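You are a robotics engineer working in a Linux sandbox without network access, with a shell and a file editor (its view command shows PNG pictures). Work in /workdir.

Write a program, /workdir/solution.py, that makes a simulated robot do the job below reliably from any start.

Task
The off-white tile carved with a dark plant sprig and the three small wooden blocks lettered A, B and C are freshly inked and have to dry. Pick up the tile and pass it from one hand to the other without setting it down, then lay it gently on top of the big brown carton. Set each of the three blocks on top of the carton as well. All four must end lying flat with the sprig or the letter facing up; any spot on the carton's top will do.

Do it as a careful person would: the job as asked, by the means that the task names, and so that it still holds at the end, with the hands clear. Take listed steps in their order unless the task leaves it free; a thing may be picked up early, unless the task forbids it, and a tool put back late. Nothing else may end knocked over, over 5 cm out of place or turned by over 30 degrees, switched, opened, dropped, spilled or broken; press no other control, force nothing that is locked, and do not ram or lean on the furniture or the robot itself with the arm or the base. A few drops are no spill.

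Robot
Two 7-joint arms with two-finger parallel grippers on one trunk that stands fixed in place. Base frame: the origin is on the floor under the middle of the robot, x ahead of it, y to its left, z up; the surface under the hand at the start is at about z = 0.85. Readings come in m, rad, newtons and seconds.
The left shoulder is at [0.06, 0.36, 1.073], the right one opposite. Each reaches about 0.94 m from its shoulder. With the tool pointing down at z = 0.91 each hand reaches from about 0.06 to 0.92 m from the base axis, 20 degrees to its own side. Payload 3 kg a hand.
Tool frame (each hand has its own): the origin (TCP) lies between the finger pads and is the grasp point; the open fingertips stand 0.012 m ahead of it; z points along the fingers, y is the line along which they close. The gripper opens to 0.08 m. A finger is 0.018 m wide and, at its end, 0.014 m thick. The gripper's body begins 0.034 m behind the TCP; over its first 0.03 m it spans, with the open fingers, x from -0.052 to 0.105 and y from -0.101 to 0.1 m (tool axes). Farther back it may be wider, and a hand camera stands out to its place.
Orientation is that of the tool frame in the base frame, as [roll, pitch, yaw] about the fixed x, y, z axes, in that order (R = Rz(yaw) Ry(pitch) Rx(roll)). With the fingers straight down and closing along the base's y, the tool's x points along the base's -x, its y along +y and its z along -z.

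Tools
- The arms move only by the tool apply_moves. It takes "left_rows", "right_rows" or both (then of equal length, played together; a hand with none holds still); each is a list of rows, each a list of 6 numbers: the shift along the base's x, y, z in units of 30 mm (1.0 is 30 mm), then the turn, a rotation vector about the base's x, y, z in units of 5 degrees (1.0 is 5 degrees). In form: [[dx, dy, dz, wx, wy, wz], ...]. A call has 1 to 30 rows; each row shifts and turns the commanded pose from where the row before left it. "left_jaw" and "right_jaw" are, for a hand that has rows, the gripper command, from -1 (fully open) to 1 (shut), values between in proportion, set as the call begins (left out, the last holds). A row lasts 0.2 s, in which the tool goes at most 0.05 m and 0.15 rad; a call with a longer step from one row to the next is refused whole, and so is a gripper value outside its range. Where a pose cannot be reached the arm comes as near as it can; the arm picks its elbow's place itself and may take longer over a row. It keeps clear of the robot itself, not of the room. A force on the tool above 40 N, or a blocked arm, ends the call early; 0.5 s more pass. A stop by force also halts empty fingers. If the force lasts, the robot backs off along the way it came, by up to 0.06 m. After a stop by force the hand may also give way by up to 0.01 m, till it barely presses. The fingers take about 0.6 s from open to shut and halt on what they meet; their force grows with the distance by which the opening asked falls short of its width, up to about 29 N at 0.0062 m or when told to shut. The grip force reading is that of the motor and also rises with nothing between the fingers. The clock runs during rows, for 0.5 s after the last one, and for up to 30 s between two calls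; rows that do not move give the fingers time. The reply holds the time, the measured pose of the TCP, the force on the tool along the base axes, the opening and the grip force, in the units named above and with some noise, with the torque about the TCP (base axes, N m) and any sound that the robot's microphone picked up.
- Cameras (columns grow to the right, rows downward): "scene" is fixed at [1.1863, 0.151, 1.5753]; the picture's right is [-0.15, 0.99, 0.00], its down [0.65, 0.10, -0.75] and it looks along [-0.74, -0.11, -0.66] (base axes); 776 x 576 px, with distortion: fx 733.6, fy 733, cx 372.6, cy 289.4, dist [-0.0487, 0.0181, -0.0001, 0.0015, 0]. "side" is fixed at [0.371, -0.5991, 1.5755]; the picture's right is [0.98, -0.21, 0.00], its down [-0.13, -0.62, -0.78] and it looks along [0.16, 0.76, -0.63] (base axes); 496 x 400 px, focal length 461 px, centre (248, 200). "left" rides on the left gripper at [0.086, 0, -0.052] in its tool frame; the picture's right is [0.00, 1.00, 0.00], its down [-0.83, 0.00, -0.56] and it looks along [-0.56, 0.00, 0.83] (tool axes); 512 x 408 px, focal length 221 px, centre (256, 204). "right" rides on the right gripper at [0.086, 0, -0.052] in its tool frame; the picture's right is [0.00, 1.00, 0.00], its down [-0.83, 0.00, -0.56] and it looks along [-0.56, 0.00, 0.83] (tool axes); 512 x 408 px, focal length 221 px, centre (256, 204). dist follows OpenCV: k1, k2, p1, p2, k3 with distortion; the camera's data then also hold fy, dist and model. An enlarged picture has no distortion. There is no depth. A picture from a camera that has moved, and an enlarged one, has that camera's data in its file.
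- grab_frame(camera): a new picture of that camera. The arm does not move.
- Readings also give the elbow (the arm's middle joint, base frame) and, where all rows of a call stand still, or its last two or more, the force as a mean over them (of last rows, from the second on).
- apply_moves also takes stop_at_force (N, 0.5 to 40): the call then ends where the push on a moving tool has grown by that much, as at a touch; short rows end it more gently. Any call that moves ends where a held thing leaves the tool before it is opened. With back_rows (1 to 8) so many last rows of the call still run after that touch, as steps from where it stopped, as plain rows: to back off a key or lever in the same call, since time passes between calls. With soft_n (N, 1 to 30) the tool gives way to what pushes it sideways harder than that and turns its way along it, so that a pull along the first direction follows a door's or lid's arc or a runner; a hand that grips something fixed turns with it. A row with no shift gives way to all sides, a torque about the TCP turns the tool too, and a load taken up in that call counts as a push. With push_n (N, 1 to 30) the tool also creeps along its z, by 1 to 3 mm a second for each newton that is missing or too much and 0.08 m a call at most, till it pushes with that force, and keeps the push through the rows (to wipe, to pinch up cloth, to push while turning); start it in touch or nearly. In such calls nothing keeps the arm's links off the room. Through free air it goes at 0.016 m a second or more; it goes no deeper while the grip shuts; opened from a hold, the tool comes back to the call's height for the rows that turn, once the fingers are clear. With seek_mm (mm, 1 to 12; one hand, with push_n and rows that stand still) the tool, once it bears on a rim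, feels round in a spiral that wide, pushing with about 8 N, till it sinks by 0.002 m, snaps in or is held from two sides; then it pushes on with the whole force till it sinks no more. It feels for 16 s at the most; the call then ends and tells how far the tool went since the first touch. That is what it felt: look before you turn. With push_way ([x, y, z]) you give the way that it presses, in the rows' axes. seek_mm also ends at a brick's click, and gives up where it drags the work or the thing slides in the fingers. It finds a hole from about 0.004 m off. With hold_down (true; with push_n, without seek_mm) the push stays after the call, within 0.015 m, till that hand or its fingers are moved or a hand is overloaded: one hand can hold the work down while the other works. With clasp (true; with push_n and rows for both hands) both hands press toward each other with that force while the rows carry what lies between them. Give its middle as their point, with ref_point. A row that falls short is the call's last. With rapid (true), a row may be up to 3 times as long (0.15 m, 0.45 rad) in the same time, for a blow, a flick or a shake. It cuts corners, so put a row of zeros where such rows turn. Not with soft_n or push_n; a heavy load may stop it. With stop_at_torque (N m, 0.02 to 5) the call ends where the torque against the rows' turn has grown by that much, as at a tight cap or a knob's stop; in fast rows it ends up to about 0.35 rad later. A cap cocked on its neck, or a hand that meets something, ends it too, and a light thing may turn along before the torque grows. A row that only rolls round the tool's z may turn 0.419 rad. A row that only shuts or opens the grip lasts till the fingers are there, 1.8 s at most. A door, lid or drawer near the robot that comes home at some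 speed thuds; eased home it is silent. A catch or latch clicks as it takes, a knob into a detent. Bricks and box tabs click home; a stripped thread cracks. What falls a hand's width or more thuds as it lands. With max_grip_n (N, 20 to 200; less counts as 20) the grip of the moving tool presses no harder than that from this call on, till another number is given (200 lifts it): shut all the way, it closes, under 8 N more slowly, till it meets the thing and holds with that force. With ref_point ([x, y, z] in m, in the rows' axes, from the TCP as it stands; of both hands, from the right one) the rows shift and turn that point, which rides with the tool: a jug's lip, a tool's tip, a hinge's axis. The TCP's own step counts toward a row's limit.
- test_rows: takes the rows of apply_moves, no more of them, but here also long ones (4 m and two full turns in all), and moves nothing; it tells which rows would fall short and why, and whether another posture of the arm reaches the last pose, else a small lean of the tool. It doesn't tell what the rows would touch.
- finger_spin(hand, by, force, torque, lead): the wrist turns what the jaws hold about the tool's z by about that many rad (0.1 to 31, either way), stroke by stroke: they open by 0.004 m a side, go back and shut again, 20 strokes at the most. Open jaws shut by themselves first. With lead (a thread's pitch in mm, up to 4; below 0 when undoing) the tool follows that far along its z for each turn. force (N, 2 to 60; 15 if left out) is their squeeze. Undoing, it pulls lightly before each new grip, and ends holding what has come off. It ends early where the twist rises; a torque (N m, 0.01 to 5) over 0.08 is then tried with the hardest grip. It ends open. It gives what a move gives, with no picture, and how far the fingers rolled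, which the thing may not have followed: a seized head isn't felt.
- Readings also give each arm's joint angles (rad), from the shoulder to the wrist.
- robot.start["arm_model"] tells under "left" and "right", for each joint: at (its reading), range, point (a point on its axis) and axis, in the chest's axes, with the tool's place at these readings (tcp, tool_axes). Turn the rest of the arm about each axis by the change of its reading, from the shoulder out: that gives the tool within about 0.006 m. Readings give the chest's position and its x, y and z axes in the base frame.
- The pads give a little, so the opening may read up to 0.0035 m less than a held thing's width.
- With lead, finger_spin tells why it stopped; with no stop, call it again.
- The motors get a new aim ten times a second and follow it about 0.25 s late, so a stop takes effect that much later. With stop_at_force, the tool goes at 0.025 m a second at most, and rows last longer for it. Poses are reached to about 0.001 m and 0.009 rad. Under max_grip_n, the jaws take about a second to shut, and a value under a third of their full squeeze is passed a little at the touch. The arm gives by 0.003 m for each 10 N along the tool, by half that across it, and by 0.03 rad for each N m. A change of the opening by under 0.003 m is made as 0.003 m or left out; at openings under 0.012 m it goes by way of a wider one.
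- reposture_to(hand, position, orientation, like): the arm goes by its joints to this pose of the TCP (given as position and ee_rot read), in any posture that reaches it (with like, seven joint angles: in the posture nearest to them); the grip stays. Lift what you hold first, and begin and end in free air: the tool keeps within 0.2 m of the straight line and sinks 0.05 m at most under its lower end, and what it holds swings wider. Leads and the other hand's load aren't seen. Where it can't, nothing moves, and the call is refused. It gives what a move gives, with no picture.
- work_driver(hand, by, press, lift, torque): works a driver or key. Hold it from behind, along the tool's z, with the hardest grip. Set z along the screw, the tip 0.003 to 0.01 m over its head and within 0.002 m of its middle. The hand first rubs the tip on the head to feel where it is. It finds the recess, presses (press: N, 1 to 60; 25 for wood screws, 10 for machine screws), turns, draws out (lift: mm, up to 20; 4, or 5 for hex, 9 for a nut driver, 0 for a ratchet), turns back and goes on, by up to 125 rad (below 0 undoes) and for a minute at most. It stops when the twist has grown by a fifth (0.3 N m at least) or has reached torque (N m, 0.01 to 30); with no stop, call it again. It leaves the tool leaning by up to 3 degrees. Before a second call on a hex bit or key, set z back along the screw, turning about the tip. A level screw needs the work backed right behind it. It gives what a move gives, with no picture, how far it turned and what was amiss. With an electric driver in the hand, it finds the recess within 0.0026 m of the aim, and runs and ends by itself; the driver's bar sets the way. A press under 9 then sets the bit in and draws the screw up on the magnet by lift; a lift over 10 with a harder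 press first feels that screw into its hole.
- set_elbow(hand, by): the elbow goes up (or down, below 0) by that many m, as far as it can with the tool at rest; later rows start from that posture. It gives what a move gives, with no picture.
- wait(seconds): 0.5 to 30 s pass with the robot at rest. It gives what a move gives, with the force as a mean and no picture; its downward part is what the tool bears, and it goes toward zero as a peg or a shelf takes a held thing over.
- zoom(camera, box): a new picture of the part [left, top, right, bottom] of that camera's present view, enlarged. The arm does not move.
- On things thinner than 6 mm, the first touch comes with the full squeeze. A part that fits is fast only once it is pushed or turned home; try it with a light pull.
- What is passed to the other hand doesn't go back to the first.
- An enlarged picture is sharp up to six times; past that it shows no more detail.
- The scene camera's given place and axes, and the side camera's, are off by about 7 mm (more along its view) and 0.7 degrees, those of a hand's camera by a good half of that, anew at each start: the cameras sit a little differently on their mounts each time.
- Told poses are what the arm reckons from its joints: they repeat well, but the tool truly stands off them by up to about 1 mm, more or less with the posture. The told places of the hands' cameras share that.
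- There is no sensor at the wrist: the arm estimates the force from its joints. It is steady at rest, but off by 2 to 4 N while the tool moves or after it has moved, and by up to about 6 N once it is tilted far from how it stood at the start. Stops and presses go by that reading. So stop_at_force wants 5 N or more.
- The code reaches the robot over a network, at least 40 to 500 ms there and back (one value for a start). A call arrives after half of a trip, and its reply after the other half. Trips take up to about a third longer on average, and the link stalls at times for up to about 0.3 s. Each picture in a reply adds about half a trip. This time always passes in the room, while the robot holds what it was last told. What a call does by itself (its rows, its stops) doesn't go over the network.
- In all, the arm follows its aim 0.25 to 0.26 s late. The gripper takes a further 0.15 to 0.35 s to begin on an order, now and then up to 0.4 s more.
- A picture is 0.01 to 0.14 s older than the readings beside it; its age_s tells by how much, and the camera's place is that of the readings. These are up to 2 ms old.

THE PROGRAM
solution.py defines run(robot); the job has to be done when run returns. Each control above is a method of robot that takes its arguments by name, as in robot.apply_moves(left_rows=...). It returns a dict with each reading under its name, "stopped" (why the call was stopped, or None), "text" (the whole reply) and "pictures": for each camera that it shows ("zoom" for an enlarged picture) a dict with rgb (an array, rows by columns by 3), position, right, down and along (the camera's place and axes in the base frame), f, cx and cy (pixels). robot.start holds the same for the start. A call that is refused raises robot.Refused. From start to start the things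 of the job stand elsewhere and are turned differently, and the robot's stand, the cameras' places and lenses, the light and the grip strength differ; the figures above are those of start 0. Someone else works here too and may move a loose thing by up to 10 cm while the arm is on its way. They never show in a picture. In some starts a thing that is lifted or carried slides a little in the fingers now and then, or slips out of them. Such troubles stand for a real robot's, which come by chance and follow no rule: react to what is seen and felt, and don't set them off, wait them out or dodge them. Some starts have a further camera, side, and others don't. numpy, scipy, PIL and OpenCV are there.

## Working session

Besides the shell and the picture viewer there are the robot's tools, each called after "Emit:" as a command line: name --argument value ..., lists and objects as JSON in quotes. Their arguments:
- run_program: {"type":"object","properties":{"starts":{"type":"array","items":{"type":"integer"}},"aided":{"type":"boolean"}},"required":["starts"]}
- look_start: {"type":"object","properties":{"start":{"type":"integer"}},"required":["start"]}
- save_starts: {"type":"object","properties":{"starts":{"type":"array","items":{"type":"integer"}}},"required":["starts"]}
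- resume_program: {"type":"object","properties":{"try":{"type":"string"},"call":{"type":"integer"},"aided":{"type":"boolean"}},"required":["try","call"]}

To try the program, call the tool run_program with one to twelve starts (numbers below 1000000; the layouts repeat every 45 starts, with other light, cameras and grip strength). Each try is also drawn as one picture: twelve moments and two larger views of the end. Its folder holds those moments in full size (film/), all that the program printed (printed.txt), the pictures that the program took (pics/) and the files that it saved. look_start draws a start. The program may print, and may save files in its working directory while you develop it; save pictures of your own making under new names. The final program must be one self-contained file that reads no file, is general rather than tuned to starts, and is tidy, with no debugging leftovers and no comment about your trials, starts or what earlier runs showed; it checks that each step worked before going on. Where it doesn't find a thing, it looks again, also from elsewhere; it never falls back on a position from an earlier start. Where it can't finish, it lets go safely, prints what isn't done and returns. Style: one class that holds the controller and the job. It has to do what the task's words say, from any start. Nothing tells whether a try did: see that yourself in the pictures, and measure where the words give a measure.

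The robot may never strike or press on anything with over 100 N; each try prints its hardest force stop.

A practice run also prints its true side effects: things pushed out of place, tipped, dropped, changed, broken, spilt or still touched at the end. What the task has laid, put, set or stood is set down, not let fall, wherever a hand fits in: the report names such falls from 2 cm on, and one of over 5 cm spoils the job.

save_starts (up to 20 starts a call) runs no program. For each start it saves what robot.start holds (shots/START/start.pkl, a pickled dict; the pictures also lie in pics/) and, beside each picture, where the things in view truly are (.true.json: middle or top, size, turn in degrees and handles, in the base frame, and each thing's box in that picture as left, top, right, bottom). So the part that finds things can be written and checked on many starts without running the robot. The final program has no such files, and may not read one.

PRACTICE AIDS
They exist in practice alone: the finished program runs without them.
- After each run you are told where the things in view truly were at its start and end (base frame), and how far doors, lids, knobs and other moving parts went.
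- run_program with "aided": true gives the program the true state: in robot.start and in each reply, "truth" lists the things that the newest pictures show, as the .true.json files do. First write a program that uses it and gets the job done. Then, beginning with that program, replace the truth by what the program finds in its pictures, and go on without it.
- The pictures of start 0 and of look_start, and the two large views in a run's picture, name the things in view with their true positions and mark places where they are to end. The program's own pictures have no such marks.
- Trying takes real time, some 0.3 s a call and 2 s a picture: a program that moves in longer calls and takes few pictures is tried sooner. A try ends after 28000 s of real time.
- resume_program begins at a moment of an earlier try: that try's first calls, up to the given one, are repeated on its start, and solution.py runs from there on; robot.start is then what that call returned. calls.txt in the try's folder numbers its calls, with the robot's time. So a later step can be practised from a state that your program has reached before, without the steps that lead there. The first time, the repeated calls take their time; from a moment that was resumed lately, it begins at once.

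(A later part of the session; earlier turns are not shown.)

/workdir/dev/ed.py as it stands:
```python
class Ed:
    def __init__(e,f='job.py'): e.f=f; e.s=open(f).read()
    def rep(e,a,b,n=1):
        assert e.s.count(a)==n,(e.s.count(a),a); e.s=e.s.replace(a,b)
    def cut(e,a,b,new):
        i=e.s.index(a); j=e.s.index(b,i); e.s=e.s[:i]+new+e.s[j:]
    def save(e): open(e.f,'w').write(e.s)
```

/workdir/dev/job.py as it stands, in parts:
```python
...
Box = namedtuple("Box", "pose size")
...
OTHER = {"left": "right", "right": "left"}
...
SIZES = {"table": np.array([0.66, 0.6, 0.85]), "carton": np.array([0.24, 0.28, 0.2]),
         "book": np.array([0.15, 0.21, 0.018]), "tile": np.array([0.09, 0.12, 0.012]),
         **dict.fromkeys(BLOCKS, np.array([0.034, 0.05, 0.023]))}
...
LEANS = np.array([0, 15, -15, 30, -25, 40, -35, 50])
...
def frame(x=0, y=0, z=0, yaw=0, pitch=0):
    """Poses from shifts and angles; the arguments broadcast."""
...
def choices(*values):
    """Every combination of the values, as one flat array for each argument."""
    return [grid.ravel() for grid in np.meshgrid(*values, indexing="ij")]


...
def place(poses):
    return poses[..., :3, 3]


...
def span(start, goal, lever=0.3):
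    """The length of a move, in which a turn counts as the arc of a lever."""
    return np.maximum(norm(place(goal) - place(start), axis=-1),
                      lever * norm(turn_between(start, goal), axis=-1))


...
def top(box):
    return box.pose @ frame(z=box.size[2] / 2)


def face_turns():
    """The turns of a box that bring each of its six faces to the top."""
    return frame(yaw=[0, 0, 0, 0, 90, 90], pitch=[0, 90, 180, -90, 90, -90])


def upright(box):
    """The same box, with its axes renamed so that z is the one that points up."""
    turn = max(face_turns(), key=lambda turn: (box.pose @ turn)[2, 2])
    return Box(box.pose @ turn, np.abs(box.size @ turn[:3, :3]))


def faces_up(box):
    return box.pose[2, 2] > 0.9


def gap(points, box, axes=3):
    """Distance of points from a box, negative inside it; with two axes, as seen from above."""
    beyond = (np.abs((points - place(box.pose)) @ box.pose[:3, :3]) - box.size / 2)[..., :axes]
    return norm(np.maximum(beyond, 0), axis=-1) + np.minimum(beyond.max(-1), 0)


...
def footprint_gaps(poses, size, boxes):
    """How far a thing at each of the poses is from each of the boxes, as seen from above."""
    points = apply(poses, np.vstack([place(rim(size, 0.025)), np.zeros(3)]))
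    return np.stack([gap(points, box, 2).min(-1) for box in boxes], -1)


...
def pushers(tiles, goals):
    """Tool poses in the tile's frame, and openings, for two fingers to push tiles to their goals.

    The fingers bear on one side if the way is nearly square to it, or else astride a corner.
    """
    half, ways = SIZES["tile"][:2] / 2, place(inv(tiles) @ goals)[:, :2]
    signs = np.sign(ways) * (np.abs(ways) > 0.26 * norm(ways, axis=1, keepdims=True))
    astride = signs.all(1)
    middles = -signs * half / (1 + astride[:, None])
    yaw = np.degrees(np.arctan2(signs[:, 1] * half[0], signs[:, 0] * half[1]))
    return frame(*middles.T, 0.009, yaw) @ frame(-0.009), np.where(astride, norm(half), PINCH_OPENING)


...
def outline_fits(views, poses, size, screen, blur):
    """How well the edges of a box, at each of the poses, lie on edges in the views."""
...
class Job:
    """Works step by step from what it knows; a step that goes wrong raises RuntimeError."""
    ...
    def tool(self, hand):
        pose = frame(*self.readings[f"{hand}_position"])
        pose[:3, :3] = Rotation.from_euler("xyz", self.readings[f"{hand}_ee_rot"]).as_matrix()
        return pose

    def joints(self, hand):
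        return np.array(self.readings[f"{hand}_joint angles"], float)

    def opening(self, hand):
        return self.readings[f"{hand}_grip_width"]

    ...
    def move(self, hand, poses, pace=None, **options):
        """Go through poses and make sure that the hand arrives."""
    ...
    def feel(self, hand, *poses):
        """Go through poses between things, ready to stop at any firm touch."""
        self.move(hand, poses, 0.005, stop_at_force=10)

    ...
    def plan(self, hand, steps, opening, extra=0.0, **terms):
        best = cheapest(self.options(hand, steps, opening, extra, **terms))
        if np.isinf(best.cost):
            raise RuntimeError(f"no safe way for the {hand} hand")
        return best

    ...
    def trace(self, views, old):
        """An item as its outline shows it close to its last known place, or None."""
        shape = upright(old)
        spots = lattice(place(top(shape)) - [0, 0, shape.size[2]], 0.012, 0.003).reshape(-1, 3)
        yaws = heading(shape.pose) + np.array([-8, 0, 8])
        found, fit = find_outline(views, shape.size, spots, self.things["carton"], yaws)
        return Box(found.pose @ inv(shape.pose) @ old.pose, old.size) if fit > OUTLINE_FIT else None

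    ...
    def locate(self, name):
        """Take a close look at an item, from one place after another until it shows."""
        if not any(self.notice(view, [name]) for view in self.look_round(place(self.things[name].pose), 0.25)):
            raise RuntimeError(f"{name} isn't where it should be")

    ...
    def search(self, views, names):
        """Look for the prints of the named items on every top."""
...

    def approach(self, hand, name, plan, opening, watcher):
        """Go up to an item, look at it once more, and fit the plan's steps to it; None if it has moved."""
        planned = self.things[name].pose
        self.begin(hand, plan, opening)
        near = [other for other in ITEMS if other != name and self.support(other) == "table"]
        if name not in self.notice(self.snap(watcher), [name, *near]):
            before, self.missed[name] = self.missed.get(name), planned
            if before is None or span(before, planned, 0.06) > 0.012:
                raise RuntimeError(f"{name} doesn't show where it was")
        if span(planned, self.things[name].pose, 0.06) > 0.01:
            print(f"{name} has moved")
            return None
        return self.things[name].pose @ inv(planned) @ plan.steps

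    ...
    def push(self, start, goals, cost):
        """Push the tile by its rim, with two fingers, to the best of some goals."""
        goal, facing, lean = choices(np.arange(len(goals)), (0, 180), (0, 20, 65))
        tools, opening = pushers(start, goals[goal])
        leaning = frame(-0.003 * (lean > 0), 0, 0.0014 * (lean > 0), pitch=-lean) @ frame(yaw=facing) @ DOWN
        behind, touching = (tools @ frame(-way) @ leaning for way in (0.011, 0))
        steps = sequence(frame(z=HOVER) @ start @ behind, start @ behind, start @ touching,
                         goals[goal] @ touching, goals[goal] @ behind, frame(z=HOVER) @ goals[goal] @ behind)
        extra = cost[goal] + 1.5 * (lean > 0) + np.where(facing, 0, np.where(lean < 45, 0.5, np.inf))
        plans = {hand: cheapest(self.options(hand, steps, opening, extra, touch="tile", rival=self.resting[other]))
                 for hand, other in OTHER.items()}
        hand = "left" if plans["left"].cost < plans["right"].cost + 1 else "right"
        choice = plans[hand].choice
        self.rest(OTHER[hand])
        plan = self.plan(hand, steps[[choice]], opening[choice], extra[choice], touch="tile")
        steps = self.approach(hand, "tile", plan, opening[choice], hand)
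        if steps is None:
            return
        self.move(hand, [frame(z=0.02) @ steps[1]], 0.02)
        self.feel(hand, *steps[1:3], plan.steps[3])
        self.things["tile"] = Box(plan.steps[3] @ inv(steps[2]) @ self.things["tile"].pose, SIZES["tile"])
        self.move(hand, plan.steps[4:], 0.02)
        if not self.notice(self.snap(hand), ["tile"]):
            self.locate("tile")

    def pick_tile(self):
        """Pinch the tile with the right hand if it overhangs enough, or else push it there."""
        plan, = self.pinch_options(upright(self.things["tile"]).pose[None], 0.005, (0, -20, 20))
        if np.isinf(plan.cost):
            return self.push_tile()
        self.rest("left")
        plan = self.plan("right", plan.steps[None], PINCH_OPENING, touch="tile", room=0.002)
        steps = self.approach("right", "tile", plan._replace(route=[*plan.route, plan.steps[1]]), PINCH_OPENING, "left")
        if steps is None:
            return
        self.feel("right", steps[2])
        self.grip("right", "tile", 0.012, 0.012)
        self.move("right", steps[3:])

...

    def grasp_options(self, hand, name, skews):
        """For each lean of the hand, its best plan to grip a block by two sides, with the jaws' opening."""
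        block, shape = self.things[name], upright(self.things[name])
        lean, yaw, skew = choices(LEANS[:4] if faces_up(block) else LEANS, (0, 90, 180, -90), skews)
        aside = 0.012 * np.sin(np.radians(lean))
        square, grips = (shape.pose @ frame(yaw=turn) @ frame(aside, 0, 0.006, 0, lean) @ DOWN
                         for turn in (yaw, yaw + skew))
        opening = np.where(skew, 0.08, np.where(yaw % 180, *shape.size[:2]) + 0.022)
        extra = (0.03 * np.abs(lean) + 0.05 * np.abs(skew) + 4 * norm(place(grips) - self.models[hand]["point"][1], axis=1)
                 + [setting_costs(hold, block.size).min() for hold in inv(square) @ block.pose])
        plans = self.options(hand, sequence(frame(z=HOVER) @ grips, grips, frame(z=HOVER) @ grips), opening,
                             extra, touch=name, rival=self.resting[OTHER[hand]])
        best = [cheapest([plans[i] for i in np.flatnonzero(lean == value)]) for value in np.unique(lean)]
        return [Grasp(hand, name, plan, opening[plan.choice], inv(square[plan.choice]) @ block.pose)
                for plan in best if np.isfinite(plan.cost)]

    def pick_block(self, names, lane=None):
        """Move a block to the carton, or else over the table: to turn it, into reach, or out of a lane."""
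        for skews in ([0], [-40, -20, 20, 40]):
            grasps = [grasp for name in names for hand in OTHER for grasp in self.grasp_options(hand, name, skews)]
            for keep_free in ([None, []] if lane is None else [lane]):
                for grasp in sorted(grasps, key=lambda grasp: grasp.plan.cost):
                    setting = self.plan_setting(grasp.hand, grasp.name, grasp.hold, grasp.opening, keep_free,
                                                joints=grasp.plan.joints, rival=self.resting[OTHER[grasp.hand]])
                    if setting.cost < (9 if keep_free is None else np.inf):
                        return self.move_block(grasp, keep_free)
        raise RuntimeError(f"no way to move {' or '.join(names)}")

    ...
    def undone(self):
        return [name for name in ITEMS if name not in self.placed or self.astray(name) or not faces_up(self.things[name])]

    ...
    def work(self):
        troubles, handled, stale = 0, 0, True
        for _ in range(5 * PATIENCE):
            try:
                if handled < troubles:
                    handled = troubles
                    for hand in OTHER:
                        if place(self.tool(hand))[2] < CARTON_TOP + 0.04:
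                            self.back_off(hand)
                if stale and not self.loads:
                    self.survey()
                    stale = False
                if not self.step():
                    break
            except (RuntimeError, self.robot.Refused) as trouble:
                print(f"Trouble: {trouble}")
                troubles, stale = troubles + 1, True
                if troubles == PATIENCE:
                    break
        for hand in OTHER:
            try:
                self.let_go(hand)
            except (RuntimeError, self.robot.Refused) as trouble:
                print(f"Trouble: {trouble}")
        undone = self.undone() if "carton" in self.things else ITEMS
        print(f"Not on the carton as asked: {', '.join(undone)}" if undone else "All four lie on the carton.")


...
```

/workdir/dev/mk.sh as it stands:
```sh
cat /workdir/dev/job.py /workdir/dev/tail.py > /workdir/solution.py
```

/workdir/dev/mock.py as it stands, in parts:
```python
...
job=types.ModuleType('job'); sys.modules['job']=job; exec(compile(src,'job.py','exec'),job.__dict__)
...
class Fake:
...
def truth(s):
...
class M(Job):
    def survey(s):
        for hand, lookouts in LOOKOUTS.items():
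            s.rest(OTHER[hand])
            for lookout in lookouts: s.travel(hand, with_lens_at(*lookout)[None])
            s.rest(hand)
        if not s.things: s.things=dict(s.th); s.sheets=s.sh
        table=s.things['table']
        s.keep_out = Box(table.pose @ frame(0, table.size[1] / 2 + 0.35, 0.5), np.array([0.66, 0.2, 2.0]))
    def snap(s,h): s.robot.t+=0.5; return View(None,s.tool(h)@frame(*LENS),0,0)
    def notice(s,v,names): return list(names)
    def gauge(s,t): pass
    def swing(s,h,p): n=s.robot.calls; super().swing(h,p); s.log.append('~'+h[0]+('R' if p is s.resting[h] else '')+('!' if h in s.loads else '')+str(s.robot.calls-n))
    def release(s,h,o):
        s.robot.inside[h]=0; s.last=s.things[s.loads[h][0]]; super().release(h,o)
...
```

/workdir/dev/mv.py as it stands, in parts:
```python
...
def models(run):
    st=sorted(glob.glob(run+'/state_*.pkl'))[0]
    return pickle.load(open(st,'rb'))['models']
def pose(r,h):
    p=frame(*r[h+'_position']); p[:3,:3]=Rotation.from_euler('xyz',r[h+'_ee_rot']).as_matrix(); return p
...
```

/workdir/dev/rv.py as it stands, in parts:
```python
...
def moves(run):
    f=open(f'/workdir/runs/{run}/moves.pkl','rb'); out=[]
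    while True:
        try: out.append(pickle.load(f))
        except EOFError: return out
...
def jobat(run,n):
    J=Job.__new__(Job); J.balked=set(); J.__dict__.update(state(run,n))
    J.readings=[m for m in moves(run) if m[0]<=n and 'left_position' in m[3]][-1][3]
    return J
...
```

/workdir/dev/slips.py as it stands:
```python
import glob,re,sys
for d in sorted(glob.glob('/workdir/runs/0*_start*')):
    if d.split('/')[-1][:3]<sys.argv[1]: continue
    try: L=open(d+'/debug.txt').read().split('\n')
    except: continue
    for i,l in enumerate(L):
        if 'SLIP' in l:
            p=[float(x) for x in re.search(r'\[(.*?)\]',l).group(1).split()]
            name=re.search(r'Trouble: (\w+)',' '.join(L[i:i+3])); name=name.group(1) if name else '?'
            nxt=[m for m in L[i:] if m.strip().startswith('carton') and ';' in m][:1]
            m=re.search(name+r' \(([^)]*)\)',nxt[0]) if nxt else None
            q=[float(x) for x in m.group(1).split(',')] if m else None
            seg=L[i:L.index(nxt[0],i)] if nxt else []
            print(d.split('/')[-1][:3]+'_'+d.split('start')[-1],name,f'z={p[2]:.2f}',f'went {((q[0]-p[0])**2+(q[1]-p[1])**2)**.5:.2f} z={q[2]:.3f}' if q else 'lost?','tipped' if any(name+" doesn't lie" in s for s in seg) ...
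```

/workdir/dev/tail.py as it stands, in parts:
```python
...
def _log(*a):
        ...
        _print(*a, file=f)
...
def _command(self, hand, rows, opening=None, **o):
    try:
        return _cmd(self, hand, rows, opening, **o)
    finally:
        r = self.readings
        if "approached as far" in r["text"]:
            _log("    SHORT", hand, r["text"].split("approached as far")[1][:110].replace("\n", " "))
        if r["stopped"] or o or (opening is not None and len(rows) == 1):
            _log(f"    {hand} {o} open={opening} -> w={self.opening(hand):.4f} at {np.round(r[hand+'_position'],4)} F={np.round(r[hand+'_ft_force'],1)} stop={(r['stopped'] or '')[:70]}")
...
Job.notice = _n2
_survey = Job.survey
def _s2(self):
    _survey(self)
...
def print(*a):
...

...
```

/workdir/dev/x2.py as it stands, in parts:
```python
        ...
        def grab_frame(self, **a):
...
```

```bash
cd /workdir; f() { sed 's/stop=stopped in row/stop/; s/{.stop_at_force.: /{/' | cut -c1-${1:-170}; }; echo ---223; sed -n '1,/tile isn.t where/p' runs/024_start223/debug.txt | f 200; echo ---221; sed -n '1,/no way to move/p' runs/024_start221/debug.txt | grep -v "swing\|^  (call" | f 260 | head -60
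```

```text
---223
[0] survey []
    carton (0.8357,-0.1836,0.9500,1.5); book (0.3972,-0.1791,0.8590,0.1); table (0.6200,0.0021,0.4250,-0.1); tile (0.4798,0.0556,0.8560,159.5); A (0.6259,-0.0202,0.8615,81.2); B (0.6036,0.1631,0.8615,
  (call 14)
[28] pick_tile []
[28] push_tile []
[28] push []
    notice tile (0.4801,0.0533,0.8560,159.6) d=2 L=0.93; A (0.6275,-0.0224,0.8615,81.5) d=3 L=0.97; B (0.6061,0.1631,0.8615,-144.3) d=2 L=0.94; C unseen
    left {10} open=None -> w=0.0749 at [0.3438 0.0442 0.8645] F=[ 0.9 -0.8  0.2] stop=
    notice tile unseen
[56] locate ['tile']
    notice tile unseen
    notice tile unseen
    notice tile unseen
!! Trouble: tile isn't where it should be
---221
[0] survey []
    carton (0.7137,-0.1783,0.9500,-13.2); book (0.3976,-0.1801,0.8590,0.3); table (0.6201,0.0016,0.4250,0.3); tile (0.3756,0.1782,0.8560,-115.0); A (0.5827,0.2028,0.8615,47.2); B (0.5649,0.0435,0.8615,-126.5); C (0.4927,0.0155,0.8615,168.6)
[22] pick_tile []
[22] push_tile []
[22] push []
    notice tile (0.3788,0.1797,0.8560,-114.5) d=3 L=0.93; A (0.5853,0.2044,0.8615,47.0) d=3 L=0.96; B unseen; C unseen
    right {10} open=None -> w=0.0441 at [0.3381 0.0675 0.8653] F=[1.6 1.2 0.8] stop=
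    notice tile (0.3130,0.0198,0.8560,-113.4) d=3 L=0.93
[54] pick_tile []
    notice tile (0.3130,0.0198,0.8560,-113.4) d=0 L=0.89; A (0.5853,0.2044,0.8615,47.0) d=0 L=0.93; B (0.5649,0.0435,0.8615,-126.5) d=0 L=0.93; C (0.4915,0.0153,0.8615,176.4) d=8 L=0.89
    right {10} open=None -> w=0.0441 at [0.2629 0.0315 0.8559] F=[-3.7  1.3 -0.3] stop=
    right {} open=0 -> w=0.0118 at [0.2628 0.0315 0.856 ] F=[-3.9  1.1  0. ] stop=
[67] hand_over []
[68] locate ['tile']
    notice tile (0.3697,0.0160,1.0500,-115.7) d=1 L=0.94
!! Trouble: no safe way for the left hand
[74] hand_over []
[76] locate ['tile']
    notice tile (0.3695,0.0161,1.1200,-115.5) d=0 L=0.94
    left {10} open=None -> w=0.0441 at [0.4258 0.0194 1.1212] F=[-1.6 -3.8  2.2] stop=
    left {} open=0 -> w=0.0118 at [0.4259 0.0187 1.1202] F=[-1.8 -3.3  2.1] stop=
    right {} open=0.044 -> w=0.0439 at [0.3204 0.0295 1.12  ] F=[-1.8  0.7 -1.1] stop=
[90] lay_tile []
    carton (0.7137,-0.1811,0.9500,-13.4)
!! Trouble: the carton isn't where it was
[102] lay_tile []
    carton (0.7136,-0.1809,0.9500,-13.1)
    carton (0.7135,-0.1809,0.9500,-13.3)
    notice tile (0.6692,-0.0637,1.0960,-40.1) d=1 L=0.94
    left {6} open=None -> w=0.0118 at [ 0.683  -0.0083  1.0562] F=[-3.2  0.2  4.9] stop 10 (left hand): the force on the tool changed by as muc
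    left {} open=0.044 -> w=0.0439 at [ 0.683  -0.0083  1.0557] F=[-3.1  0.6  4. ] stop=
    notice tile (0.6703,-0.0638,1.0560,-39.9) d=0 L=0.93
[118] survey []
    right {} open=0.08 -> w=0.0798 at [ 0.443  -0.3174  1.3675] F=[0.5 0.1 1.4] stop=
    carton (0.7138,-0.1791,0.9500,-12.8); book (0.3972,-0.1803,0.8590,0.2); table (0.6201,0.0016,0.4250,0.3); tile (0.6697,-0.0637,1.0560,-40.8); A (0.5827,0.2029,0.8615,46.8); B (0.5648,0.0437,0.8615,-125.9); C (0.4925,0.0158,0.8615,168.4)
[141] push_tile_in []
[141] push []
    notice tile (0.6688,-0.0626,1.0560,-40.7) d=1 L=0.93; A (0.5827,0.2029,0.8615,46.8) d=0 L=0.97; B unseen; C (0.4925,0.0158,0.8615,168.4) d=0 L=0.96
    right {10} open=None -> w=0.0748 at [ 0.6909 -0.08    1.0646] F=[ 0.2  1.3 -0.1] stop=
    notice tile (0.6882,-0.1270,1.0560,-41.8) d=3 L=0.93
[162] move_block []
    notice C (0.4945,0.0174,0.8615,171.0) d=3 L=0.97; A (0.5846,0.2049,0.8615,46.7) d=3 L=0.97; B (0.5669,0.0456,0.8615,-126.6) d=3 L=0.96
    right {10} open=None -> w=0.0559 at [0.4944 0.0165 0.8675] F=[0.1 0.3 1.8] stop=
    right {} open=0 -> w=0.0336 at [0.4943 0.0166 0.8676] F=[0.6 0.1 0.8] stop=
[176] set_block ['right']
    right {6} open=None -> w=0.0336 at [ 0.6372 -0.2449  1.0677] F=[ 0.3 -0.4  2.9] stop 13 (right hand): the force on the tool changed by as mu
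    right {} open=0.0556 -> w=0.0556 at [ 0.6373 -0.2449  1.0665] F=[-0.1  0.1  1.4] stop=
    notice C (0.6377,-0.2428,1.0615,149.4) d=2 L=0.97
[190] move_block []
    notice A (0.5848,0.2036,0.8615,47.0) d=1 L=0.97; B unseen
    left {10} open=None -> w=0.0559 at [0.5897 0.2003 0.8687] F=[ 0.6 -1.5 -0.1] stop=
    left {} open=0 -> w=0.0336 at [0.5897 0.2003 0.8687] F=[ 0.4 -1.5  0.1] stop=
[208] set_block ['left']
    left {6} open=None -> w=0.0336 at [ 0.7872 -0.0961  1.0686] F=[0.5 1.8 2.7] stop 13 (left hand): the force on the tool changed by as muc
    left {} open=0.0556 -> w=0.0556 at [ 0.7877 -0.0957  1.0677] F=[0.5 1.8 0.1] stop=
    notice A (0.7926,-0.0991,1.0615,-120.4) d=0 L=0.98
[227] move_block []
    left {} open=0.08 -> w=0.0796 at [0.3559 0.3801 1.3336] F=[-0.3 -1.5  0.6] stop=
    notice B (0.5664,0.0446,0.8615,-126.3) d=1 L=0.96
    right {10} open=None -> w=0.0556 at [0.5617 0.0479 0.868 ] F=[-0.4 -0.3  0.8] stop=
```

View /workdir/runs/024_start223/film.png

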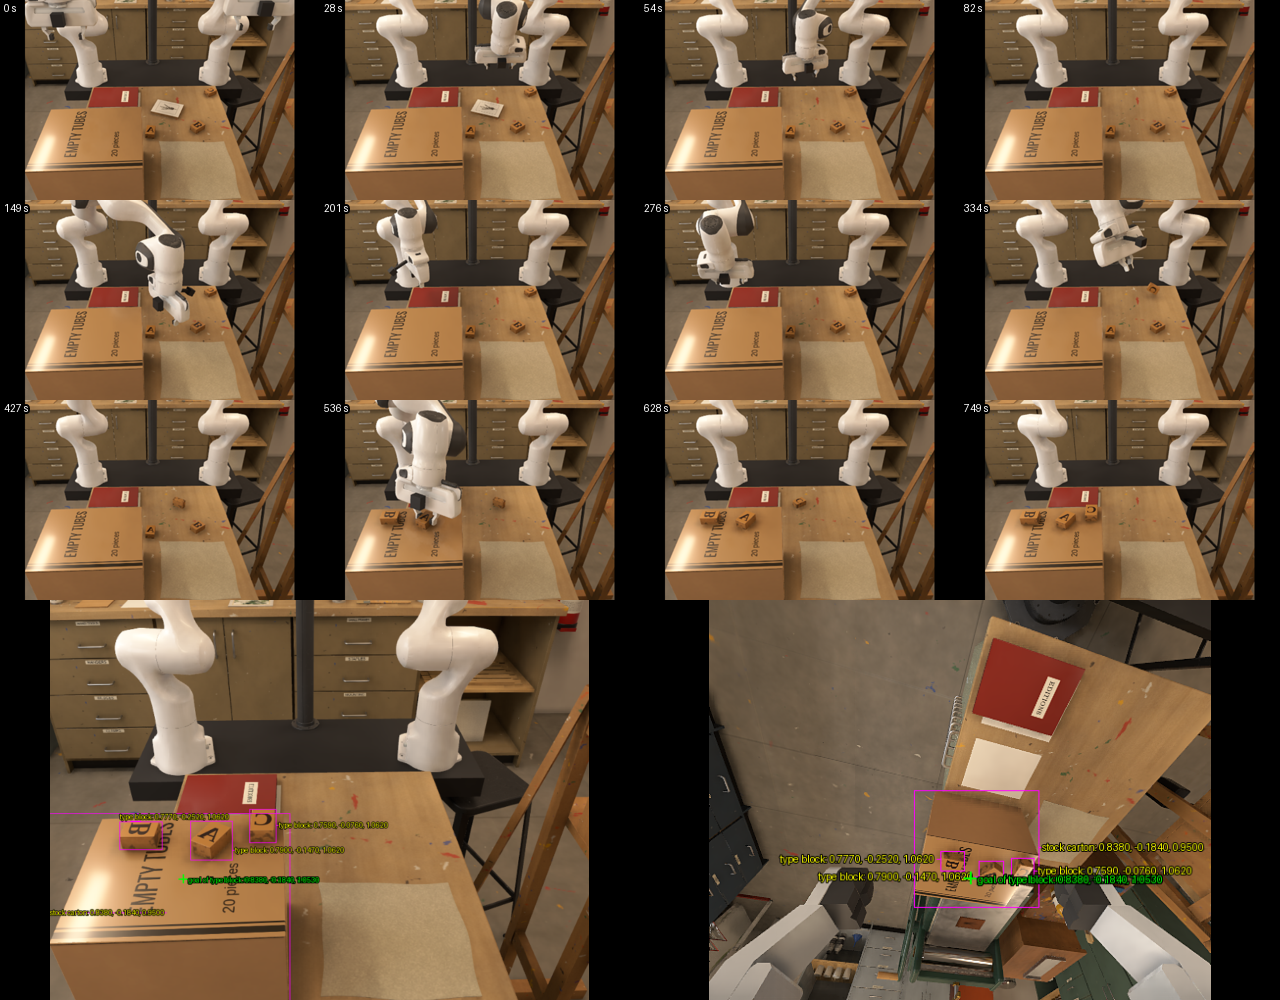

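```bash
cd /workdir/dev; cat > t43.py <<'EOF'
from rv import *
import re
for n,k,a,keep,text in moves('024_start223'):
    if 14<n<22:
        h='left' if 'left_rows' in a or a.get('camera')=='left' or a.get('hand')=='left' else 'right'
        print(n,k,h,len(a.get(h+'_rows',[])),keep.get('time'),keep.get(h+'_position'),keep.get(h+'_ee_rot'),re.findall(h+r'_ft_force: (.*)',text),text.split('chest axes')[-1].split('\n',1)[-1][:150] if text else '')
EOF
python t43.py; cat > ../solution.py <<'EOF'
def run(robot):
    r = robot.grab_frame(camera="scene")
    for t in r["truth"]:
        if t["name"] == "lino block": print(t["centre"], t["yaw"])
    print(r.get("left_position"))
EOF
```

```text
15 apply_moves left 5 37.5 [0.5309, 0.0815, 0.9444] [3.138, -0.005, -2.861] ['[0.5, -0.5, -1.0]'] : [[1.0, -0.0001, 0.0], [0.0001, 1.0, -0.0001], [0.0, 0.0001, 1.0]]
16 grab_frame left 0 None None None [] 
17 apply_moves left 4 40.5 [0.5304, 0.0795, 0.8843] [3.141, 0.002, -2.859] ['[-0.6, -0.1, 0.4]'] : [[1.0, 0.0, 0.0], [0.0, 1.0, 0.0], [0.0, 0.0, 1.0]]
18 apply_moves left 30 47.6 [0.4173, 0.0579, 0.8644] [3.14, 0.002, -2.859] ['[1.8, 1.0, 0.1]'] : [[1.0, 0.0, 0.0], [0.0, 1.0, 0.0], [0.0, 0.0, 1.0]]
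19 apply_moves left 16 52.0 [0.3438, 0.0442, 0.8645] [3.141, 0.002, -2.859] ['[0.9, -0.8, 0.2]'] : [[1.0, 0.0, 0.0], [0.0, 1.0, 0.0], [0.0, 0.0, 1.0]]
20 apply_moves left 7 54.5 [0.3543, 0.0473, 0.9441] [3.141, 0.002, -2.859] ['[-1.7, 0.1, -0.6]'] heard: thud, thud
21 apply_moves left 2 55.9 [0.3558, 0.0482, 0.9458] [-3.142, 0.001, -2.85] ['[-1.3, 1.0, -1.0]'] : [[1.0, 0.0, 0.0], [0.0, 1.0, 0.0], [0.0, 0.0, 1.0]]
```

Emit:
resume_program --try "024_start223" --call 17 --aided true

```text
start 223: the program ran to its end; ended at 42 s after 1 calls; force stops 0; side effects: none; picture: runs/025_start223/film.png
truly, at the start (base frame, m): lino block middle [0.48, 0.053, 0.856], turned 159.0 degrees; stock carton middle [0.838, -0.184, 0.95], turned -178.0 degrees; type block middle [0.627, -0.021, 0.862], turned 82.0 degrees; type block middle [0.604, 0.162, 0.862], turned -144.0 degrees; type block middle [0.365, 0.259, 0.862], turned 33.0 degrees; etching paper middle [0.61, -0.16, 0.85], its own corners [[0.535, -0.255, 0.85], [0.685, -0.255, 0.85], [0.685, -0.065, 0.85], [0.535, -0.065, 0.85]], 100% lying open; edition book middle [0.4, -0.18, 0.859], turned 0.0 degrees; etching paper middle [0.42, -0.16, 0.85], its own corners [[0.345, -0.255, 0.85], [0.495, -0.255, 0.85], [0.495, -0.065, 0.85], [0.345, -0.065, 0.85]], 100% lying open
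truly, at the end (base frame, m): lino block middle [0.393, 0.077, 0.856], turned 154.0 degrees; stock carton middle [0.838, -0.184, 0.95], turned -178.0 degrees; type block middle [0.627, -0.021, 0.862], turned 82.0 degrees; type block middle [0.604, 0.162, 0.862], turned -144.0 degrees; type block middle [0.365, 0.259, 0.862], turned 33.0 degrees; paper table etching paper drawer middle [0.62, -0.049, 0.753], slid to 0.0 (shut 0.0, open 0.381); etching paper middle [0.61, -0.16, 0.85], its own corners [[0.535, -0.255, 0.85], [0.685, -0.255, 0.85], [0.685, -0.065, 0.85], [0.535, -0.065, 0.85]], 100% lying open; etching paper middle [0.42, -0.16, 0.85], its own corners [[0.345, -0.255, 0.85], [0.495, -0.255, 0.85], [0.495, -0.065, 0.85], [0.345, -0.065, 0.85]], 100% lying open; press felt middle [0.792, 0.132, 0.851], its own corners [[0.666, 0.009, 0.851], [0.905, 0.005, 0.851], [0.912, 0.246, 0.851], [0.673, 0.251, 0.851]], 100% lying open; paper table blotters drawer middle [0.62, -0.049, 0.663], slid to 0.0 (shut 0.0, open 0.381); edition book middle [0.4, -0.18, 0.859], turned 0.0 degrees; paper table white mounts drawer middle [0.62, -0.049, 0.573], slid to 0.0 (shut 0.0, open 0.381); paper table cream mounts drawer middle [0.62, -0.049, 0.483], slid to 0.0 (shut 0.0, open 0.381)
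truly, parts that move: paper table etching paper drawer slides from 0 (shut) to 381 (open) mm: 0 at the start, 0 to 0 on the way, 0 at the end; paper table blotters drawer slides from 0 (shut) to 381 (open) mm: 0 at the start, 0 to 0 on the way, 0 at the end; paper table white mounts drawer slides from 0 (shut) to 381 (open) mm: 0 at the start, 0 to 0 on the way, 0 at the end; paper table cream mounts drawer slides from 0 (shut) to 381 (open) mm: 0 at the start, 0 to 0 on the way, 0 at the end
[0.393, 0.077, 0.856] 154.0
None
```

Emit:
resume_program --try "024_start223" --call 18 --aided true

```text
start 223: the program ran to its end; ended at 49 s after 1 calls; force stops 0; side effects: none; picture: runs/026_start223/film.png
truly, at the start (base frame, m): lino block middle [0.48, 0.053, 0.856], turned 159.0 degrees; stock carton middle [0.838, -0.184, 0.95], turned -178.0 degrees; type block middle [0.627, -0.021, 0.862], turned 82.0 degrees; type block middle [0.604, 0.162, 0.862], turned -144.0 degrees; type block middle [0.365, 0.259, 0.862], turned 33.0 degrees; etching paper middle [0.61, -0.16, 0.85], its own corners [[0.535, -0.255, 0.85], [0.685, -0.255, 0.85], [0.685, -0.065, 0.85], [0.535, -0.065, 0.85]], 100% lying open; edition book middle [0.4, -0.18, 0.859], turned 0.0 degrees; etching paper middle [0.42, -0.16, 0.85], its own corners [[0.345, -0.255, 0.85], [0.495, -0.255, 0.85], [0.495, -0.065, 0.85], [0.345, -0.065, 0.85]], 100% lying open
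truly, at the end (base frame, m): lino block middle [0.338, 0.054, 0.856], turned 166.0 degrees; stock carton middle [0.838, -0.184, 0.95], turned -178.0 degrees; type block middle [0.627, -0.021, 0.862], turned 82.0 degrees; type block middle [0.604, 0.162, 0.862], turned -144.0 degrees; type block middle [0.365, 0.259, 0.862], turned 33.0 degrees; etching paper middle [0.42, -0.16, 0.85], its own corners [[0.345, -0.255, 0.85], [0.495, -0.255, 0.85], [0.495, -0.065, 0.85], [0.345, -0.065, 0.85]], 100% lying open; edition book middle [0.4, -0.18, 0.859], turned 0.0 degrees; paper table etching paper drawer middle [0.62, -0.049, 0.753], slid to 0.0 (shut 0.0, open 0.381); etching paper middle [0.61, -0.16, 0.85], its own corners [[0.535, -0.255, 0.85], [0.685, -0.255, 0.85], [0.685, -0.065, 0.85], [0.535, -0.065, 0.85]], 100% lying open; paper table blotters drawer middle [0.62, -0.049, 0.663], slid to 0.0 (shut 0.0, open 0.381); paper table white mounts drawer middle [0.62, -0.049, 0.573], slid to 0.0 (shut 0.0, open 0.381); press felt middle [0.792, 0.132, 0.851], its own corners [[0.666, 0.009, 0.851], [0.905, 0.005, 0.851], [0.912, 0.246, 0.851], [0.673, 0.251, 0.851]], 100% lying open; paper table cream mounts drawer middle [0.62, -0.049, 0.483], slid to 0.0 (shut 0.0, open 0.381)
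truly, parts that move: paper table etching paper drawer slides from 0 (shut) to 381 (open) mm: 0 at the start, 0 to 0 on the way, 0 at the end; paper table blotters drawer slides from 0 (shut) to 381 (open) mm: 0 at the start, 0 to 0 on the way, 0 at the end; paper table white mounts drawer slides from 0 (shut) to 381 (open) mm: 0 at the start, 0 to 0 on the way, 0 at the end; paper table cream mounts drawer slides from 0 (shut) to 381 (open) mm: 0 at the start, 0 to 0 on the way, 0 at the end
[0.338, 0.054, 0.856] 166.0
None
```

```bash
cd /workdir; sh dev/mk.sh; f() { sed 's/stop=stopped in row/stop/; s/{.stop_at_force.: /{/' | cut -c1-${1:-170}; }; grep -B7 -A9 "found no way" runs/024_start216/debug.txt | f 200; cd dev; cat > t44.py <<'EOF'
from rv import *
import re,sys
ms=moves('024_start216')
for i,(n,k,a,keep,text) in enumerate(ms):
    if 'approached as far' in text:
        for n,k,a,keep,text in ms[i-7:i+6]:
            h='left'
            print(n,k,list(a)[0],np.array(keep.get(h+'_position',[])),np.array(keep.get(h+'_joint angles',[])),np.array(a.get('like',[])),text.split('approached as far')[-1][:100].replace('\n',' ') if 'approached' in text else '')
        break
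EOF
python t44.py; grep -n "refus" ../runs/024_start216/calls.txt | cut -c1-300
```

```text
  (call 96)
[227] move_block []
    notice C (0.5761,0.2855,0.8615,-87.1) d=2 L=0.96; B unseen
    left {10} open=None -> w=0.0557 at [0.583  0.2857 0.8675] F=[-1.9 -0.7  1.6] stop=
    left {} open=0 -> w=0.0333 at [0.583  0.2857 0.8675] F=[-2.  -1.1  1.6] stop=
[246] set_block ['left']
[246] swing ['left']
!! Trouble: it found no way there; nothing moved
  (call 106)
[252] set_block ['left']
!! Trouble: the left hand fell short
  (call 109)
[263] set_block ['left']
[263] swing ['left']
    left {6} open=None -> w=0.0333 at [0.4458 0.0207 0.8677] F=[-2.4  0.1  1.3] stop 13 (left hand): the force on the tool changed by as muc
    left {} open=0.0553 -> w=0.0554 at [0.4457 0.0207 0.8676] F=[-2.6  0.   0.9] stop=
    notice C (0.4394,0.0167,0.8615,-61.0) d=2 L=0.96
```

```bash
cd /workdir/dev; cat > t44.py <<'EOF'
from rv import *
import re,sys
for n,k,a,keep,text in moves('024_start216'):
    if 102<=n<=112:
        h='left'
        print(n,k,len(a.get('left_rows',[])),np.array(keep.get(h+'_position',[])),np.array(keep.get(h+'_ee_rot',[])),np.array(keep.get(h+'_joint angles',[])),np.array(a.get('like',[])),text.split('chest axes')[-1].split('\n',1)[-1][:250] if '\n' in text.split('chest axes')[-1] else '')
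J=jobat('024_start216',106); print(J.models['left']['range'].T, J.joints('right'))
EOF
python t44.py; sed -n 104,112p ../runs/024_start216/calls.txt | cut -c1-200; cat ../runs/024_start216/printed.txt
```

```text
102 apply_moves 1 [0.583 0.286 0.868] [ 3.138 -0.527 -3.094] [0.113 0.515 0.002 1.852 0.08  1.297 0.119] [] 
103 apply_moves 5 [0.583 0.286 0.948] [ 3.138 -0.527 -3.094] [0.112 0.393 0.002 1.819 0.077 1.454 0.129] [] 
104 apply_moves 6 [0.583 0.165 0.948] [ 3.138 -0.529 -3.095] [0.227 0.466 0.082 1.71  0.138 1.468 0.305] [] 
105 reposture_to 0 [0.791 0.079 1.221] [-3.021  0.537  2.796] [ 0.368  0.447 -0.031  1.257  0.171  0.909 -0.103] [ 0.374  0.447 -0.038  1.253  0.172  0.912 -0.099] 
106 reposture_to 0 [ 0.804 -0.02   1.171] [2.614 0.04  1.092] [ 0.403  0.689  0.106  0.991 -0.033  0.935 -1.56 ] [ 0.433  0.694  0.056  0.979  0.005  0.946 -1.581] 
107 apply_moves 30 [0.468 0.085 0.985] [ 2.615  0.035 -2.746] [ 1.004  0.209 -0.325  2.012 -0.211  1.391  1.162] [] 
108 apply_moves 3 [0.445 0.092 0.972] [ 2.618  0.039 -2.574] [ 1.     0.183 -0.328  2.077 -0.145  1.381  1.302] [] 
109 apply_moves 5 [0.445 0.092 1.022] [ 2.618  0.038 -2.576] [ 0.998  0.119 -0.321  2.019 -0.161  1.499  1.299] [] 
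110 reposture_to 0 [0.432 0.047 0.959] [ 2.84  -0.321 -2.601] [ 0.918  0.194 -0.291  2.089  0.225  1.286  1.004] [ 0.915  0.193 -0.289  2.087  0.225  1.288  1.004] 
111 reposture_to 0 [0.445 0.021 0.912] [-3.142 -0.524 -2.616] [ 0.824  0.267 -0.246  2.159  0.609  1.072  0.71 ] [ 0.832  0.267 -0.256  2.155  0.61   1.076  0.708] 
112 apply_moves 1 [0.446 0.021 0.913] [ 3.14  -0.522 -2.616] [ 0.824  0.267 -0.248  2.155  0.607  1.075  0.712] [] 
[[-2.862 -1.728 -2.862  0.105 -2.862 -0.576 -3.648]
 [ 2.862  1.728  2.862  3.037  2.862  3.124  2.077]] [ 0.175 -0.412 -0.044  1.721 -0.019  1.836 -0.133]
104 246.0 s apply_moves
105 248.6 s reposture_to
106 251.6 s reposture_to
107 260.0 s apply_moves
108 261.4 s apply_moves
109 263.1 s apply_moves
110 267.4 s reposture_to
111 268.9 s reposture_to
112 269.9 s apply_moves
Trouble: A doesn't show where it was
Trouble: it found no way there; nothing moved
Trouble: the left hand fell short
All four lie on the carton.
```

```bash
cd /workdir/dev; grep -c '!' m_all.txt; grep -o '~[lr]![0-9]* [>l][a-z:]*' m_all.txt | sort | uniq -c; grep -c ">t" m_all.txt; cd ../runs; grep -h -B1 "slipped" 02[234]*/debug.txt | grep -v "slipped\|^--" | cut -c1-14 | awk '{print $1, ($1=="SLIP"?"":$2)}' | sort | uniq -c;  grep -h -A1 "set_block" 02[234]*/debug.txt | grep -c swing; grep -h "set_block" 02[234]*/debug.txt | wc -l; cd ../dev; python slips.py 024
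```

```text
17
      2 ~l!2 >c
      5 ~l!3 >c
      8 ~l!4 >c
      3 ~r!3 >c
6
     41 SLIP 
14
131
024_219 A z=0.95 went 0.00 z=0.862  | 024_220 B z=1.03 went 0.12 z=0.875 tipped | 024_220 B z=0.95 went 0.00 z=0.875 tipped | 024_220 B z=1.13 went 0.04 z=0.862  | 024_220 B z=1.11 went 0.02 z=1.073  | 024_222 B z=1.08 went 0.00 z=0.862  | 024_222 C z=0.95 went 0.06 z=0.867 tipped | 024_223 C z=1.12 went 0.29 z=0.862  | 024_223 C z=0.95 went 0.08 z=0.867 tipped | 024_223 C z=0.95 went 0.00 z=0.862  | 024_223 C z=0.95 went 0.02 z=0.862  | 024_224 B z=1.07 went 0.02 z=0.867 tipped | 024_224 C z=0.95 went 0.01 z=0.862  | 024_224 A z=0.95 went 0.03 z=0.867 tipped | 024_224 B z=1.11 went 0.02 z=0.862  | 024_224 A z=0.94 went 0.00 z=0.862  | 024_224 A z=1.02 went 0.12 z=0.867 tipped | 024_224 A z=0.92 went 0.07 z=0.862 tipped | 024_224 A z=0.95 went 0.01 z=0.862 tipped | 024_224 A z=0.92 went 0.11 z=0.862 tipped | 024_224 A z=0.95 went 0.06 z=0.862 tipped | 
```

```bash
cd /workdir/dev; cat > pushes.py <<'EOF'
import glob,re,sys,numpy as np
out=[]
for d in sorted(glob.glob('/workdir/runs/0*_start*')):
    if not sys.argv[1]<=d.split('/')[-1][:3]: continue
    try: L=open(d+'/debug.txt').read().split('\n')
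    except: continue
    for i,l in enumerate(L):
        if '] push []' in l:
            seg=[]
            for m in L[i+1:]:
                if '(call' in m or '!!' in m: break
                seg.append(m)
            ns=[re.search(r'notice tile \(([^)]*)\) d=(\d+)',m) for m in seg]; ns=[n for n in ns if n]
            w=[re.search(r'w=([\d.]+) at \[(.*?)\]',m) for m in seg if 'stop_at_force' in m]
            if len(ns)<2 or not w: continue
            a,b=(np.array([float(x) for x in n.group(1).split(',')]) for n in (ns[0],ns[-1]))
            way=b[:2]-a[:2]; ang=(np.degrees(np.arctan2(way[1],way[0]))-a[3]+45)%90-45
            out.append((float(w[-1].group(1))>0.06,a[2]>1,d.split('start')[-1],round(1000*np.hypot(*way)),round(ang),int(ns[-1].group(2)),round((b[3]-a[3]+180)%360-180)))
for k in (False,True):
    print('astride' if k else 'side',' '.join(f'{"c" if c else ""}{s}:{l}mm,{a}°,d{d},r{r}' for t,c,s,l,a,d,r in out if t==k and (not k or d>3)), sum(t==k for t,*_ in out))
EOF
python pushes.py 022
```

```text
side 137:172mm,-1°,d10,r1 c143:49mm,10°,d4,r1 c147:49mm,12°,d3,r0 c152:73mm,-1°,d19,r1 154:217mm,6°,d30,r-1 c160:63mm,11°,d4,r0 173:30mm,5°,d2,r2 c193:77mm,4°,d2,r4 194:75mm,7°,d3,r0 c195:72mm,1°,d2,r1 c196:70mm,13°,d4,r1 198:38mm,8°,d2,r1 c198:48mm,4°,d8,r1 c200:70mm,1°,d2,r2 203:134mm,9°,d9,r1 c203:47mm,10°,d3,r1 c204:50mm,11°,d1,r2 206:117mm,0°,d25,r1 206:19mm,-1°,d1,r1 c206:49mm,4°,d10,r1 c206:26mm,-2°,d2,r1 211:186mm,3°,d25,r1 c211:57mm,9°,d8,r1 212:134mm,4°,d2,r0 c212:50mm,2°,d12,r2 218:31mm,3°,d5,r1 c218:47mm,9°,d6,r1 194:77mm,6°,d3,r1 c194:49mm,12°,d3,r1 214:90mm,8°,d7,r1 c214:49mm,11°,d3,r1 c215:75mm,-8°,d8,r1 216:212mm,-6°,d21,r2 216:21mm,3°,d1,r1 c216:58mm,1°,d12,r0 c217:49mm,11°,d5,r2 c219:43mm,14°,d5,r1 220:207mm,-7°,d20,r1 220:21mm,-1°,d3,r1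 c220:49mm,11°,d6,r1 221:173mm,2°,d3,r1 222:79mm,-7°,d6,r1 c222:44mm,10°,d5,r1 224:167mm,5°,d14,r1 44
astride c194:104mm,-22°,d50,r2 18
```

```bash
cd /workdir/dev; cat > /tmp/e.py <<'EOF'
from ed import Ed
e=Ed()
e.rep("0.26 * norm(ways","0.14 * norm(ways")
e.rep('''            before, self.missed[name] = self.missed.get(name), planned
            if before is None or span(before, planned, 0.06) > 0.012:
                raise RuntimeError(f"{name} doesn't show where it was")
''','''            if not self.missed_again(name):
                raise RuntimeError(f"{name} doesn't show where it was")
''')
e.rep('''    def approach(self, hand, name, plan, opening, watcher):
''','''    def missed_again(self, name):
        """Note that a last look didn't bear out an item's place; tell whether that was so there before."""
        before, self.missed[name] = self.missed.get(name), self.things[name].pose
        return before is not None and span(before, self.missed[name], 0.06) < 0.012

    def approach(self, hand, name, plan, opening, watcher):
''')
e.cut('''        self.move(hand, [frame(z=0.02) @ steps[1]], 0.02)
        self.feel(hand, *steps[1:3], plan.steps[3])''','''    def pick_tile(self):''','''        self.move(hand, [frame(z=0.02) @ steps[1]], 0.02)
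        self.feel(hand, *steps[1:3])
        self.shove(hand, plan.steps[3])
        self.move(hand, self.aims[hand] @ inv(plan.steps[3]) @ plan.steps[4:], 0.02)
        if not self.notice(self.snap(hand), ["tile"]):
            self.locate("tile")

    def shove(self, hand, goal):
        """Take the fingers at the tile's rim to a goal, as long as looks show the tile in front of them."""
        hold, way = inv(self.aims[hand]) @ self.things["tile"].pose, place(goal) - place(self.aims[hand])
        for rest in (0.04, 0) if norm(way) > 0.06 else (0,):
            seen = self.trace([self.snap(hand)], self.things["tile"])
            there = seen is not None and span(seen.pose, self.things["tile"].pose, 0.06) < 0.008
            if not there and not self.missed_again("tile"):
                return
            self.feel(hand, frame(*-rest * way / norm(way)) @ goal)
            self.things["tile"] = Box(self.aims[hand] @ hold, SIZES["tile"])

''')
e.rep('''                print(f"Trouble: {trouble}")
                troubles, stale = troubles + 1, True
''','''                print(f"Trouble: {trouble}")
                self.aims = {hand: self.tool(hand) for hand in OTHER}
                troubles, stale = troubles + 1, True
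''')
e.rep('''    def grasp_options(self, hand, name, skews):
''','''    def grasp_options(self, hand, name, leans, skews):
''')
e.rep("choices(LEANS[:4] if faces_up(block) else LEANS, (0, 90, 180, -90), skews)","choices(leans if faces_up(block) else LEANS, (0, 90, 180, -90), skews)")
e.rep('''        for skews in ([0], [-40, -20, 20, 40]):
            grasps = [grasp for name in names for hand in OTHER for grasp in self.grasp_options(hand, name, skews)]
''','''        for leans, skews in ((LEANS[:4], [0]), (LEANS, [0, -20, 20, -40, 40])):
            grasps = [grasp for name in names for hand in OTHER
                      for grasp in self.grasp_options(hand, name, leans, skews)]
''')
e.save()
e=Ed('mock.py')
e.rep("    def gauge(s,t): pass\n","    def gauge(s,t): pass\n    def trace(s,v,old): return old\n")
e.save()
e=Ed('tail.py')
e.rep("_survey = Job.survey\n",'''_trace = Job.trace
def _t2(self, views, old):
    r = _trace(self, views, old)
    fit = outline_fits(views, upright(r or old).pose[None], upright(old).size, self.things["carton"], 0)[0]
    _log(f"    trace@{self.robot.n} {'None' if r is None else round(1000 * span(r.pose, old.pose, 0.06))} fit={fit:.2f}")
    return r
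Job.trace = _t2
_survey = Job.survey
''')
e.save()
EOF
PYTHONPATH=. python /tmp/e.py
cat > near.py <<'EOF'
# blocks close to the carton or at odd places: can they be moved?
from mock import *
import mock
def trial(a):
    s,k=a; rng=np.random.default_rng(1000*s+k)
    d,th,sh=truth(s); rb=Fake(d); rb.aim={}; rb.inside={}; J=M(rb); rb.J=J; J.th=th; J.sh=sh; J.log=[]; J.J_tr=[]
    c,tb=th['carton'],th['table']; out=[]; job.print=(lambda *a: out.append(' '.join(map(str,a))))
    th['tile']=Box(frame(*place(c.pose)[:2]+[-0.04,0.04],1.056),SIZES['tile']); del th['B'],th['C']
    while True:
        p=place(top(tb)@frame(*rng.uniform(-.5,.5,2)*tb.size[:2])); turn=face_turns()[rng.choice([0,0,0,2,1,4]) if os.environ.get('TIP') else 0]
        sz=np.abs(SIZES['A']@turn[:3,:3]); pose=frame(*p[:2],0.85+sz[2]/2,rng.uniform(0,360))
        g=footprint_gaps(pose,sz,[c,th['book']])
        if 0<g[0]<float(os.environ.get('G',0.05)) and g[1]>0 and gap(p,tb,2)<-0.02 and p[0]<0.8 and (place(inv(c.pose)@frame(0,0.3))*place(inv(c.pose)@pose)).sum()>0: break
    th['A']=Box(pose@inv(turn),SIZES['A']); J.survey(); t0=time.time()
    try:
        for _ in range(5):
            if 'A' not in J.undone(): break
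            J.pick_block(['A'])
        res='ok' if 'A' not in J.undone() else 'LOOP'
    except RuntimeError as e: res='FAIL '+str(e)
    return f'{res} {s}/{k} {p[:2].round(2)} gap {g[0]*1000:.0f} cpu {time.time()-t0:.0f} '+' '.join(J.log)
if __name__=='__main__':
    from multiprocessing import Pool
    with Pool(2) as p: R=p.map(trial,[(s,int(sys.argv[1])) for s in range(45)],1)
    print(sum(r.startswith('ok') for r in R),'of',len(R),'max cpu',max(int(r.split('cpu ')[1].split()[0]) for r in R)); print('\n'.join(r for r in R if not r.startswith('ok')))
EOF
time python near.py 0
```

```text
37 of 45 max cpu 9
FAIL no way to move A 2/0 [ 0.62 -0.21] gap 10 cpu 3 
FAIL no way to move A 7/0 [ 0.64 -0.09] gap 7 cpu 2 
FAIL no way to move A 21/0 [ 0.79 -0.12] gap 50 cpu 2 
FAIL no way to move A 31/0 [ 0.67 -0.06] gap 4 cpu 3 
FAIL no way to move A 33/0 [ 0.67 -0.14] gap 10 cpu 2 
FAIL no way to move A 35/0 [0.66 0.  ] gap 8 cpu 2 
FAIL no way to move A 37/0 [ 0.56 -0.07] gap 5 cpu 3 
FAIL no way to move A 43/0 [ 0.77 -0.02] gap 4 cpu 2 
real	1m15.565s
user	2m25.158s
sys	0m0.574s
```

```bash
cd /workdir/dev; cat > /tmp/e.py <<'EOF'
from ed import Ed
e=Ed()
e.cut('''    def grasp_options(self, hand, name, leans, skews):''','''        square, grips =''','''    def grasp_options(self, hand, name, cramped):
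        """For each lean of the hand, its best plan to grip a block by two sides, with the jaws' opening.

        In a cramped place the jaws may also come skew to the block, or take it off its middle.
        """
        block, shape = self.things[name], upright(self.things[name])
        leans = LEANS[:4] if faces_up(block) and not cramped else LEANS
        skews, shifts = ((0, -15, 15, -30, 30, -42, 42), (0, 0.008)) if cramped else (0, 0)
        lean, yaw, skew, shift = choices(leans, (0, 90, 180, -90), skews, shifts)
        aside = 0.012 * np.sin(np.radians(lean)) + shift * np.sign(lean)
''')
e.rep("extra = (0.03 * np.abs(lean) + 0.05 * np.abs(skew) + 4 *","extra = (0.03 * np.abs(lean) + 0.05 * np.abs(skew) + 150 * shift + 4 *")
e.rep('''        for leans, skews in ((LEANS[:4], [0]), (LEANS, [0, -20, 20, -40, 40])):
            grasps = [grasp for name in names for hand in OTHER
                      for grasp in self.grasp_options(hand, name, leans, skews)]
''','''        for cramped in (False, True):
            grasps = [grasp for name in names for hand in OTHER for grasp in self.grasp_options(hand, name, cramped)]
''')
e.save()
EOF
PYTHONPATH=. python /tmp/e.py; python near.py 0; TIP=1 G=0.3 python near.py 1
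```

```text
42 of 45 max cpu 10
FAIL no way to move A 35/0 [0.66 0.  ] gap 8 cpu 6 
FAIL no way to move A 37/0 [ 0.56 -0.07] gap 5 cpu 8 
FAIL no way to move A 43/0 [ 0.77 -0.02] gap 4 cpu 5 
44 of 45 max cpu 26
LOOP 17/1 [ 0.5  -0.16] gap 109 cpu 26 r:A f0/0 >t r:A f0/0 >t r:A f0/0 >t r:A f0/0 >t r:A f0/0 >t
```

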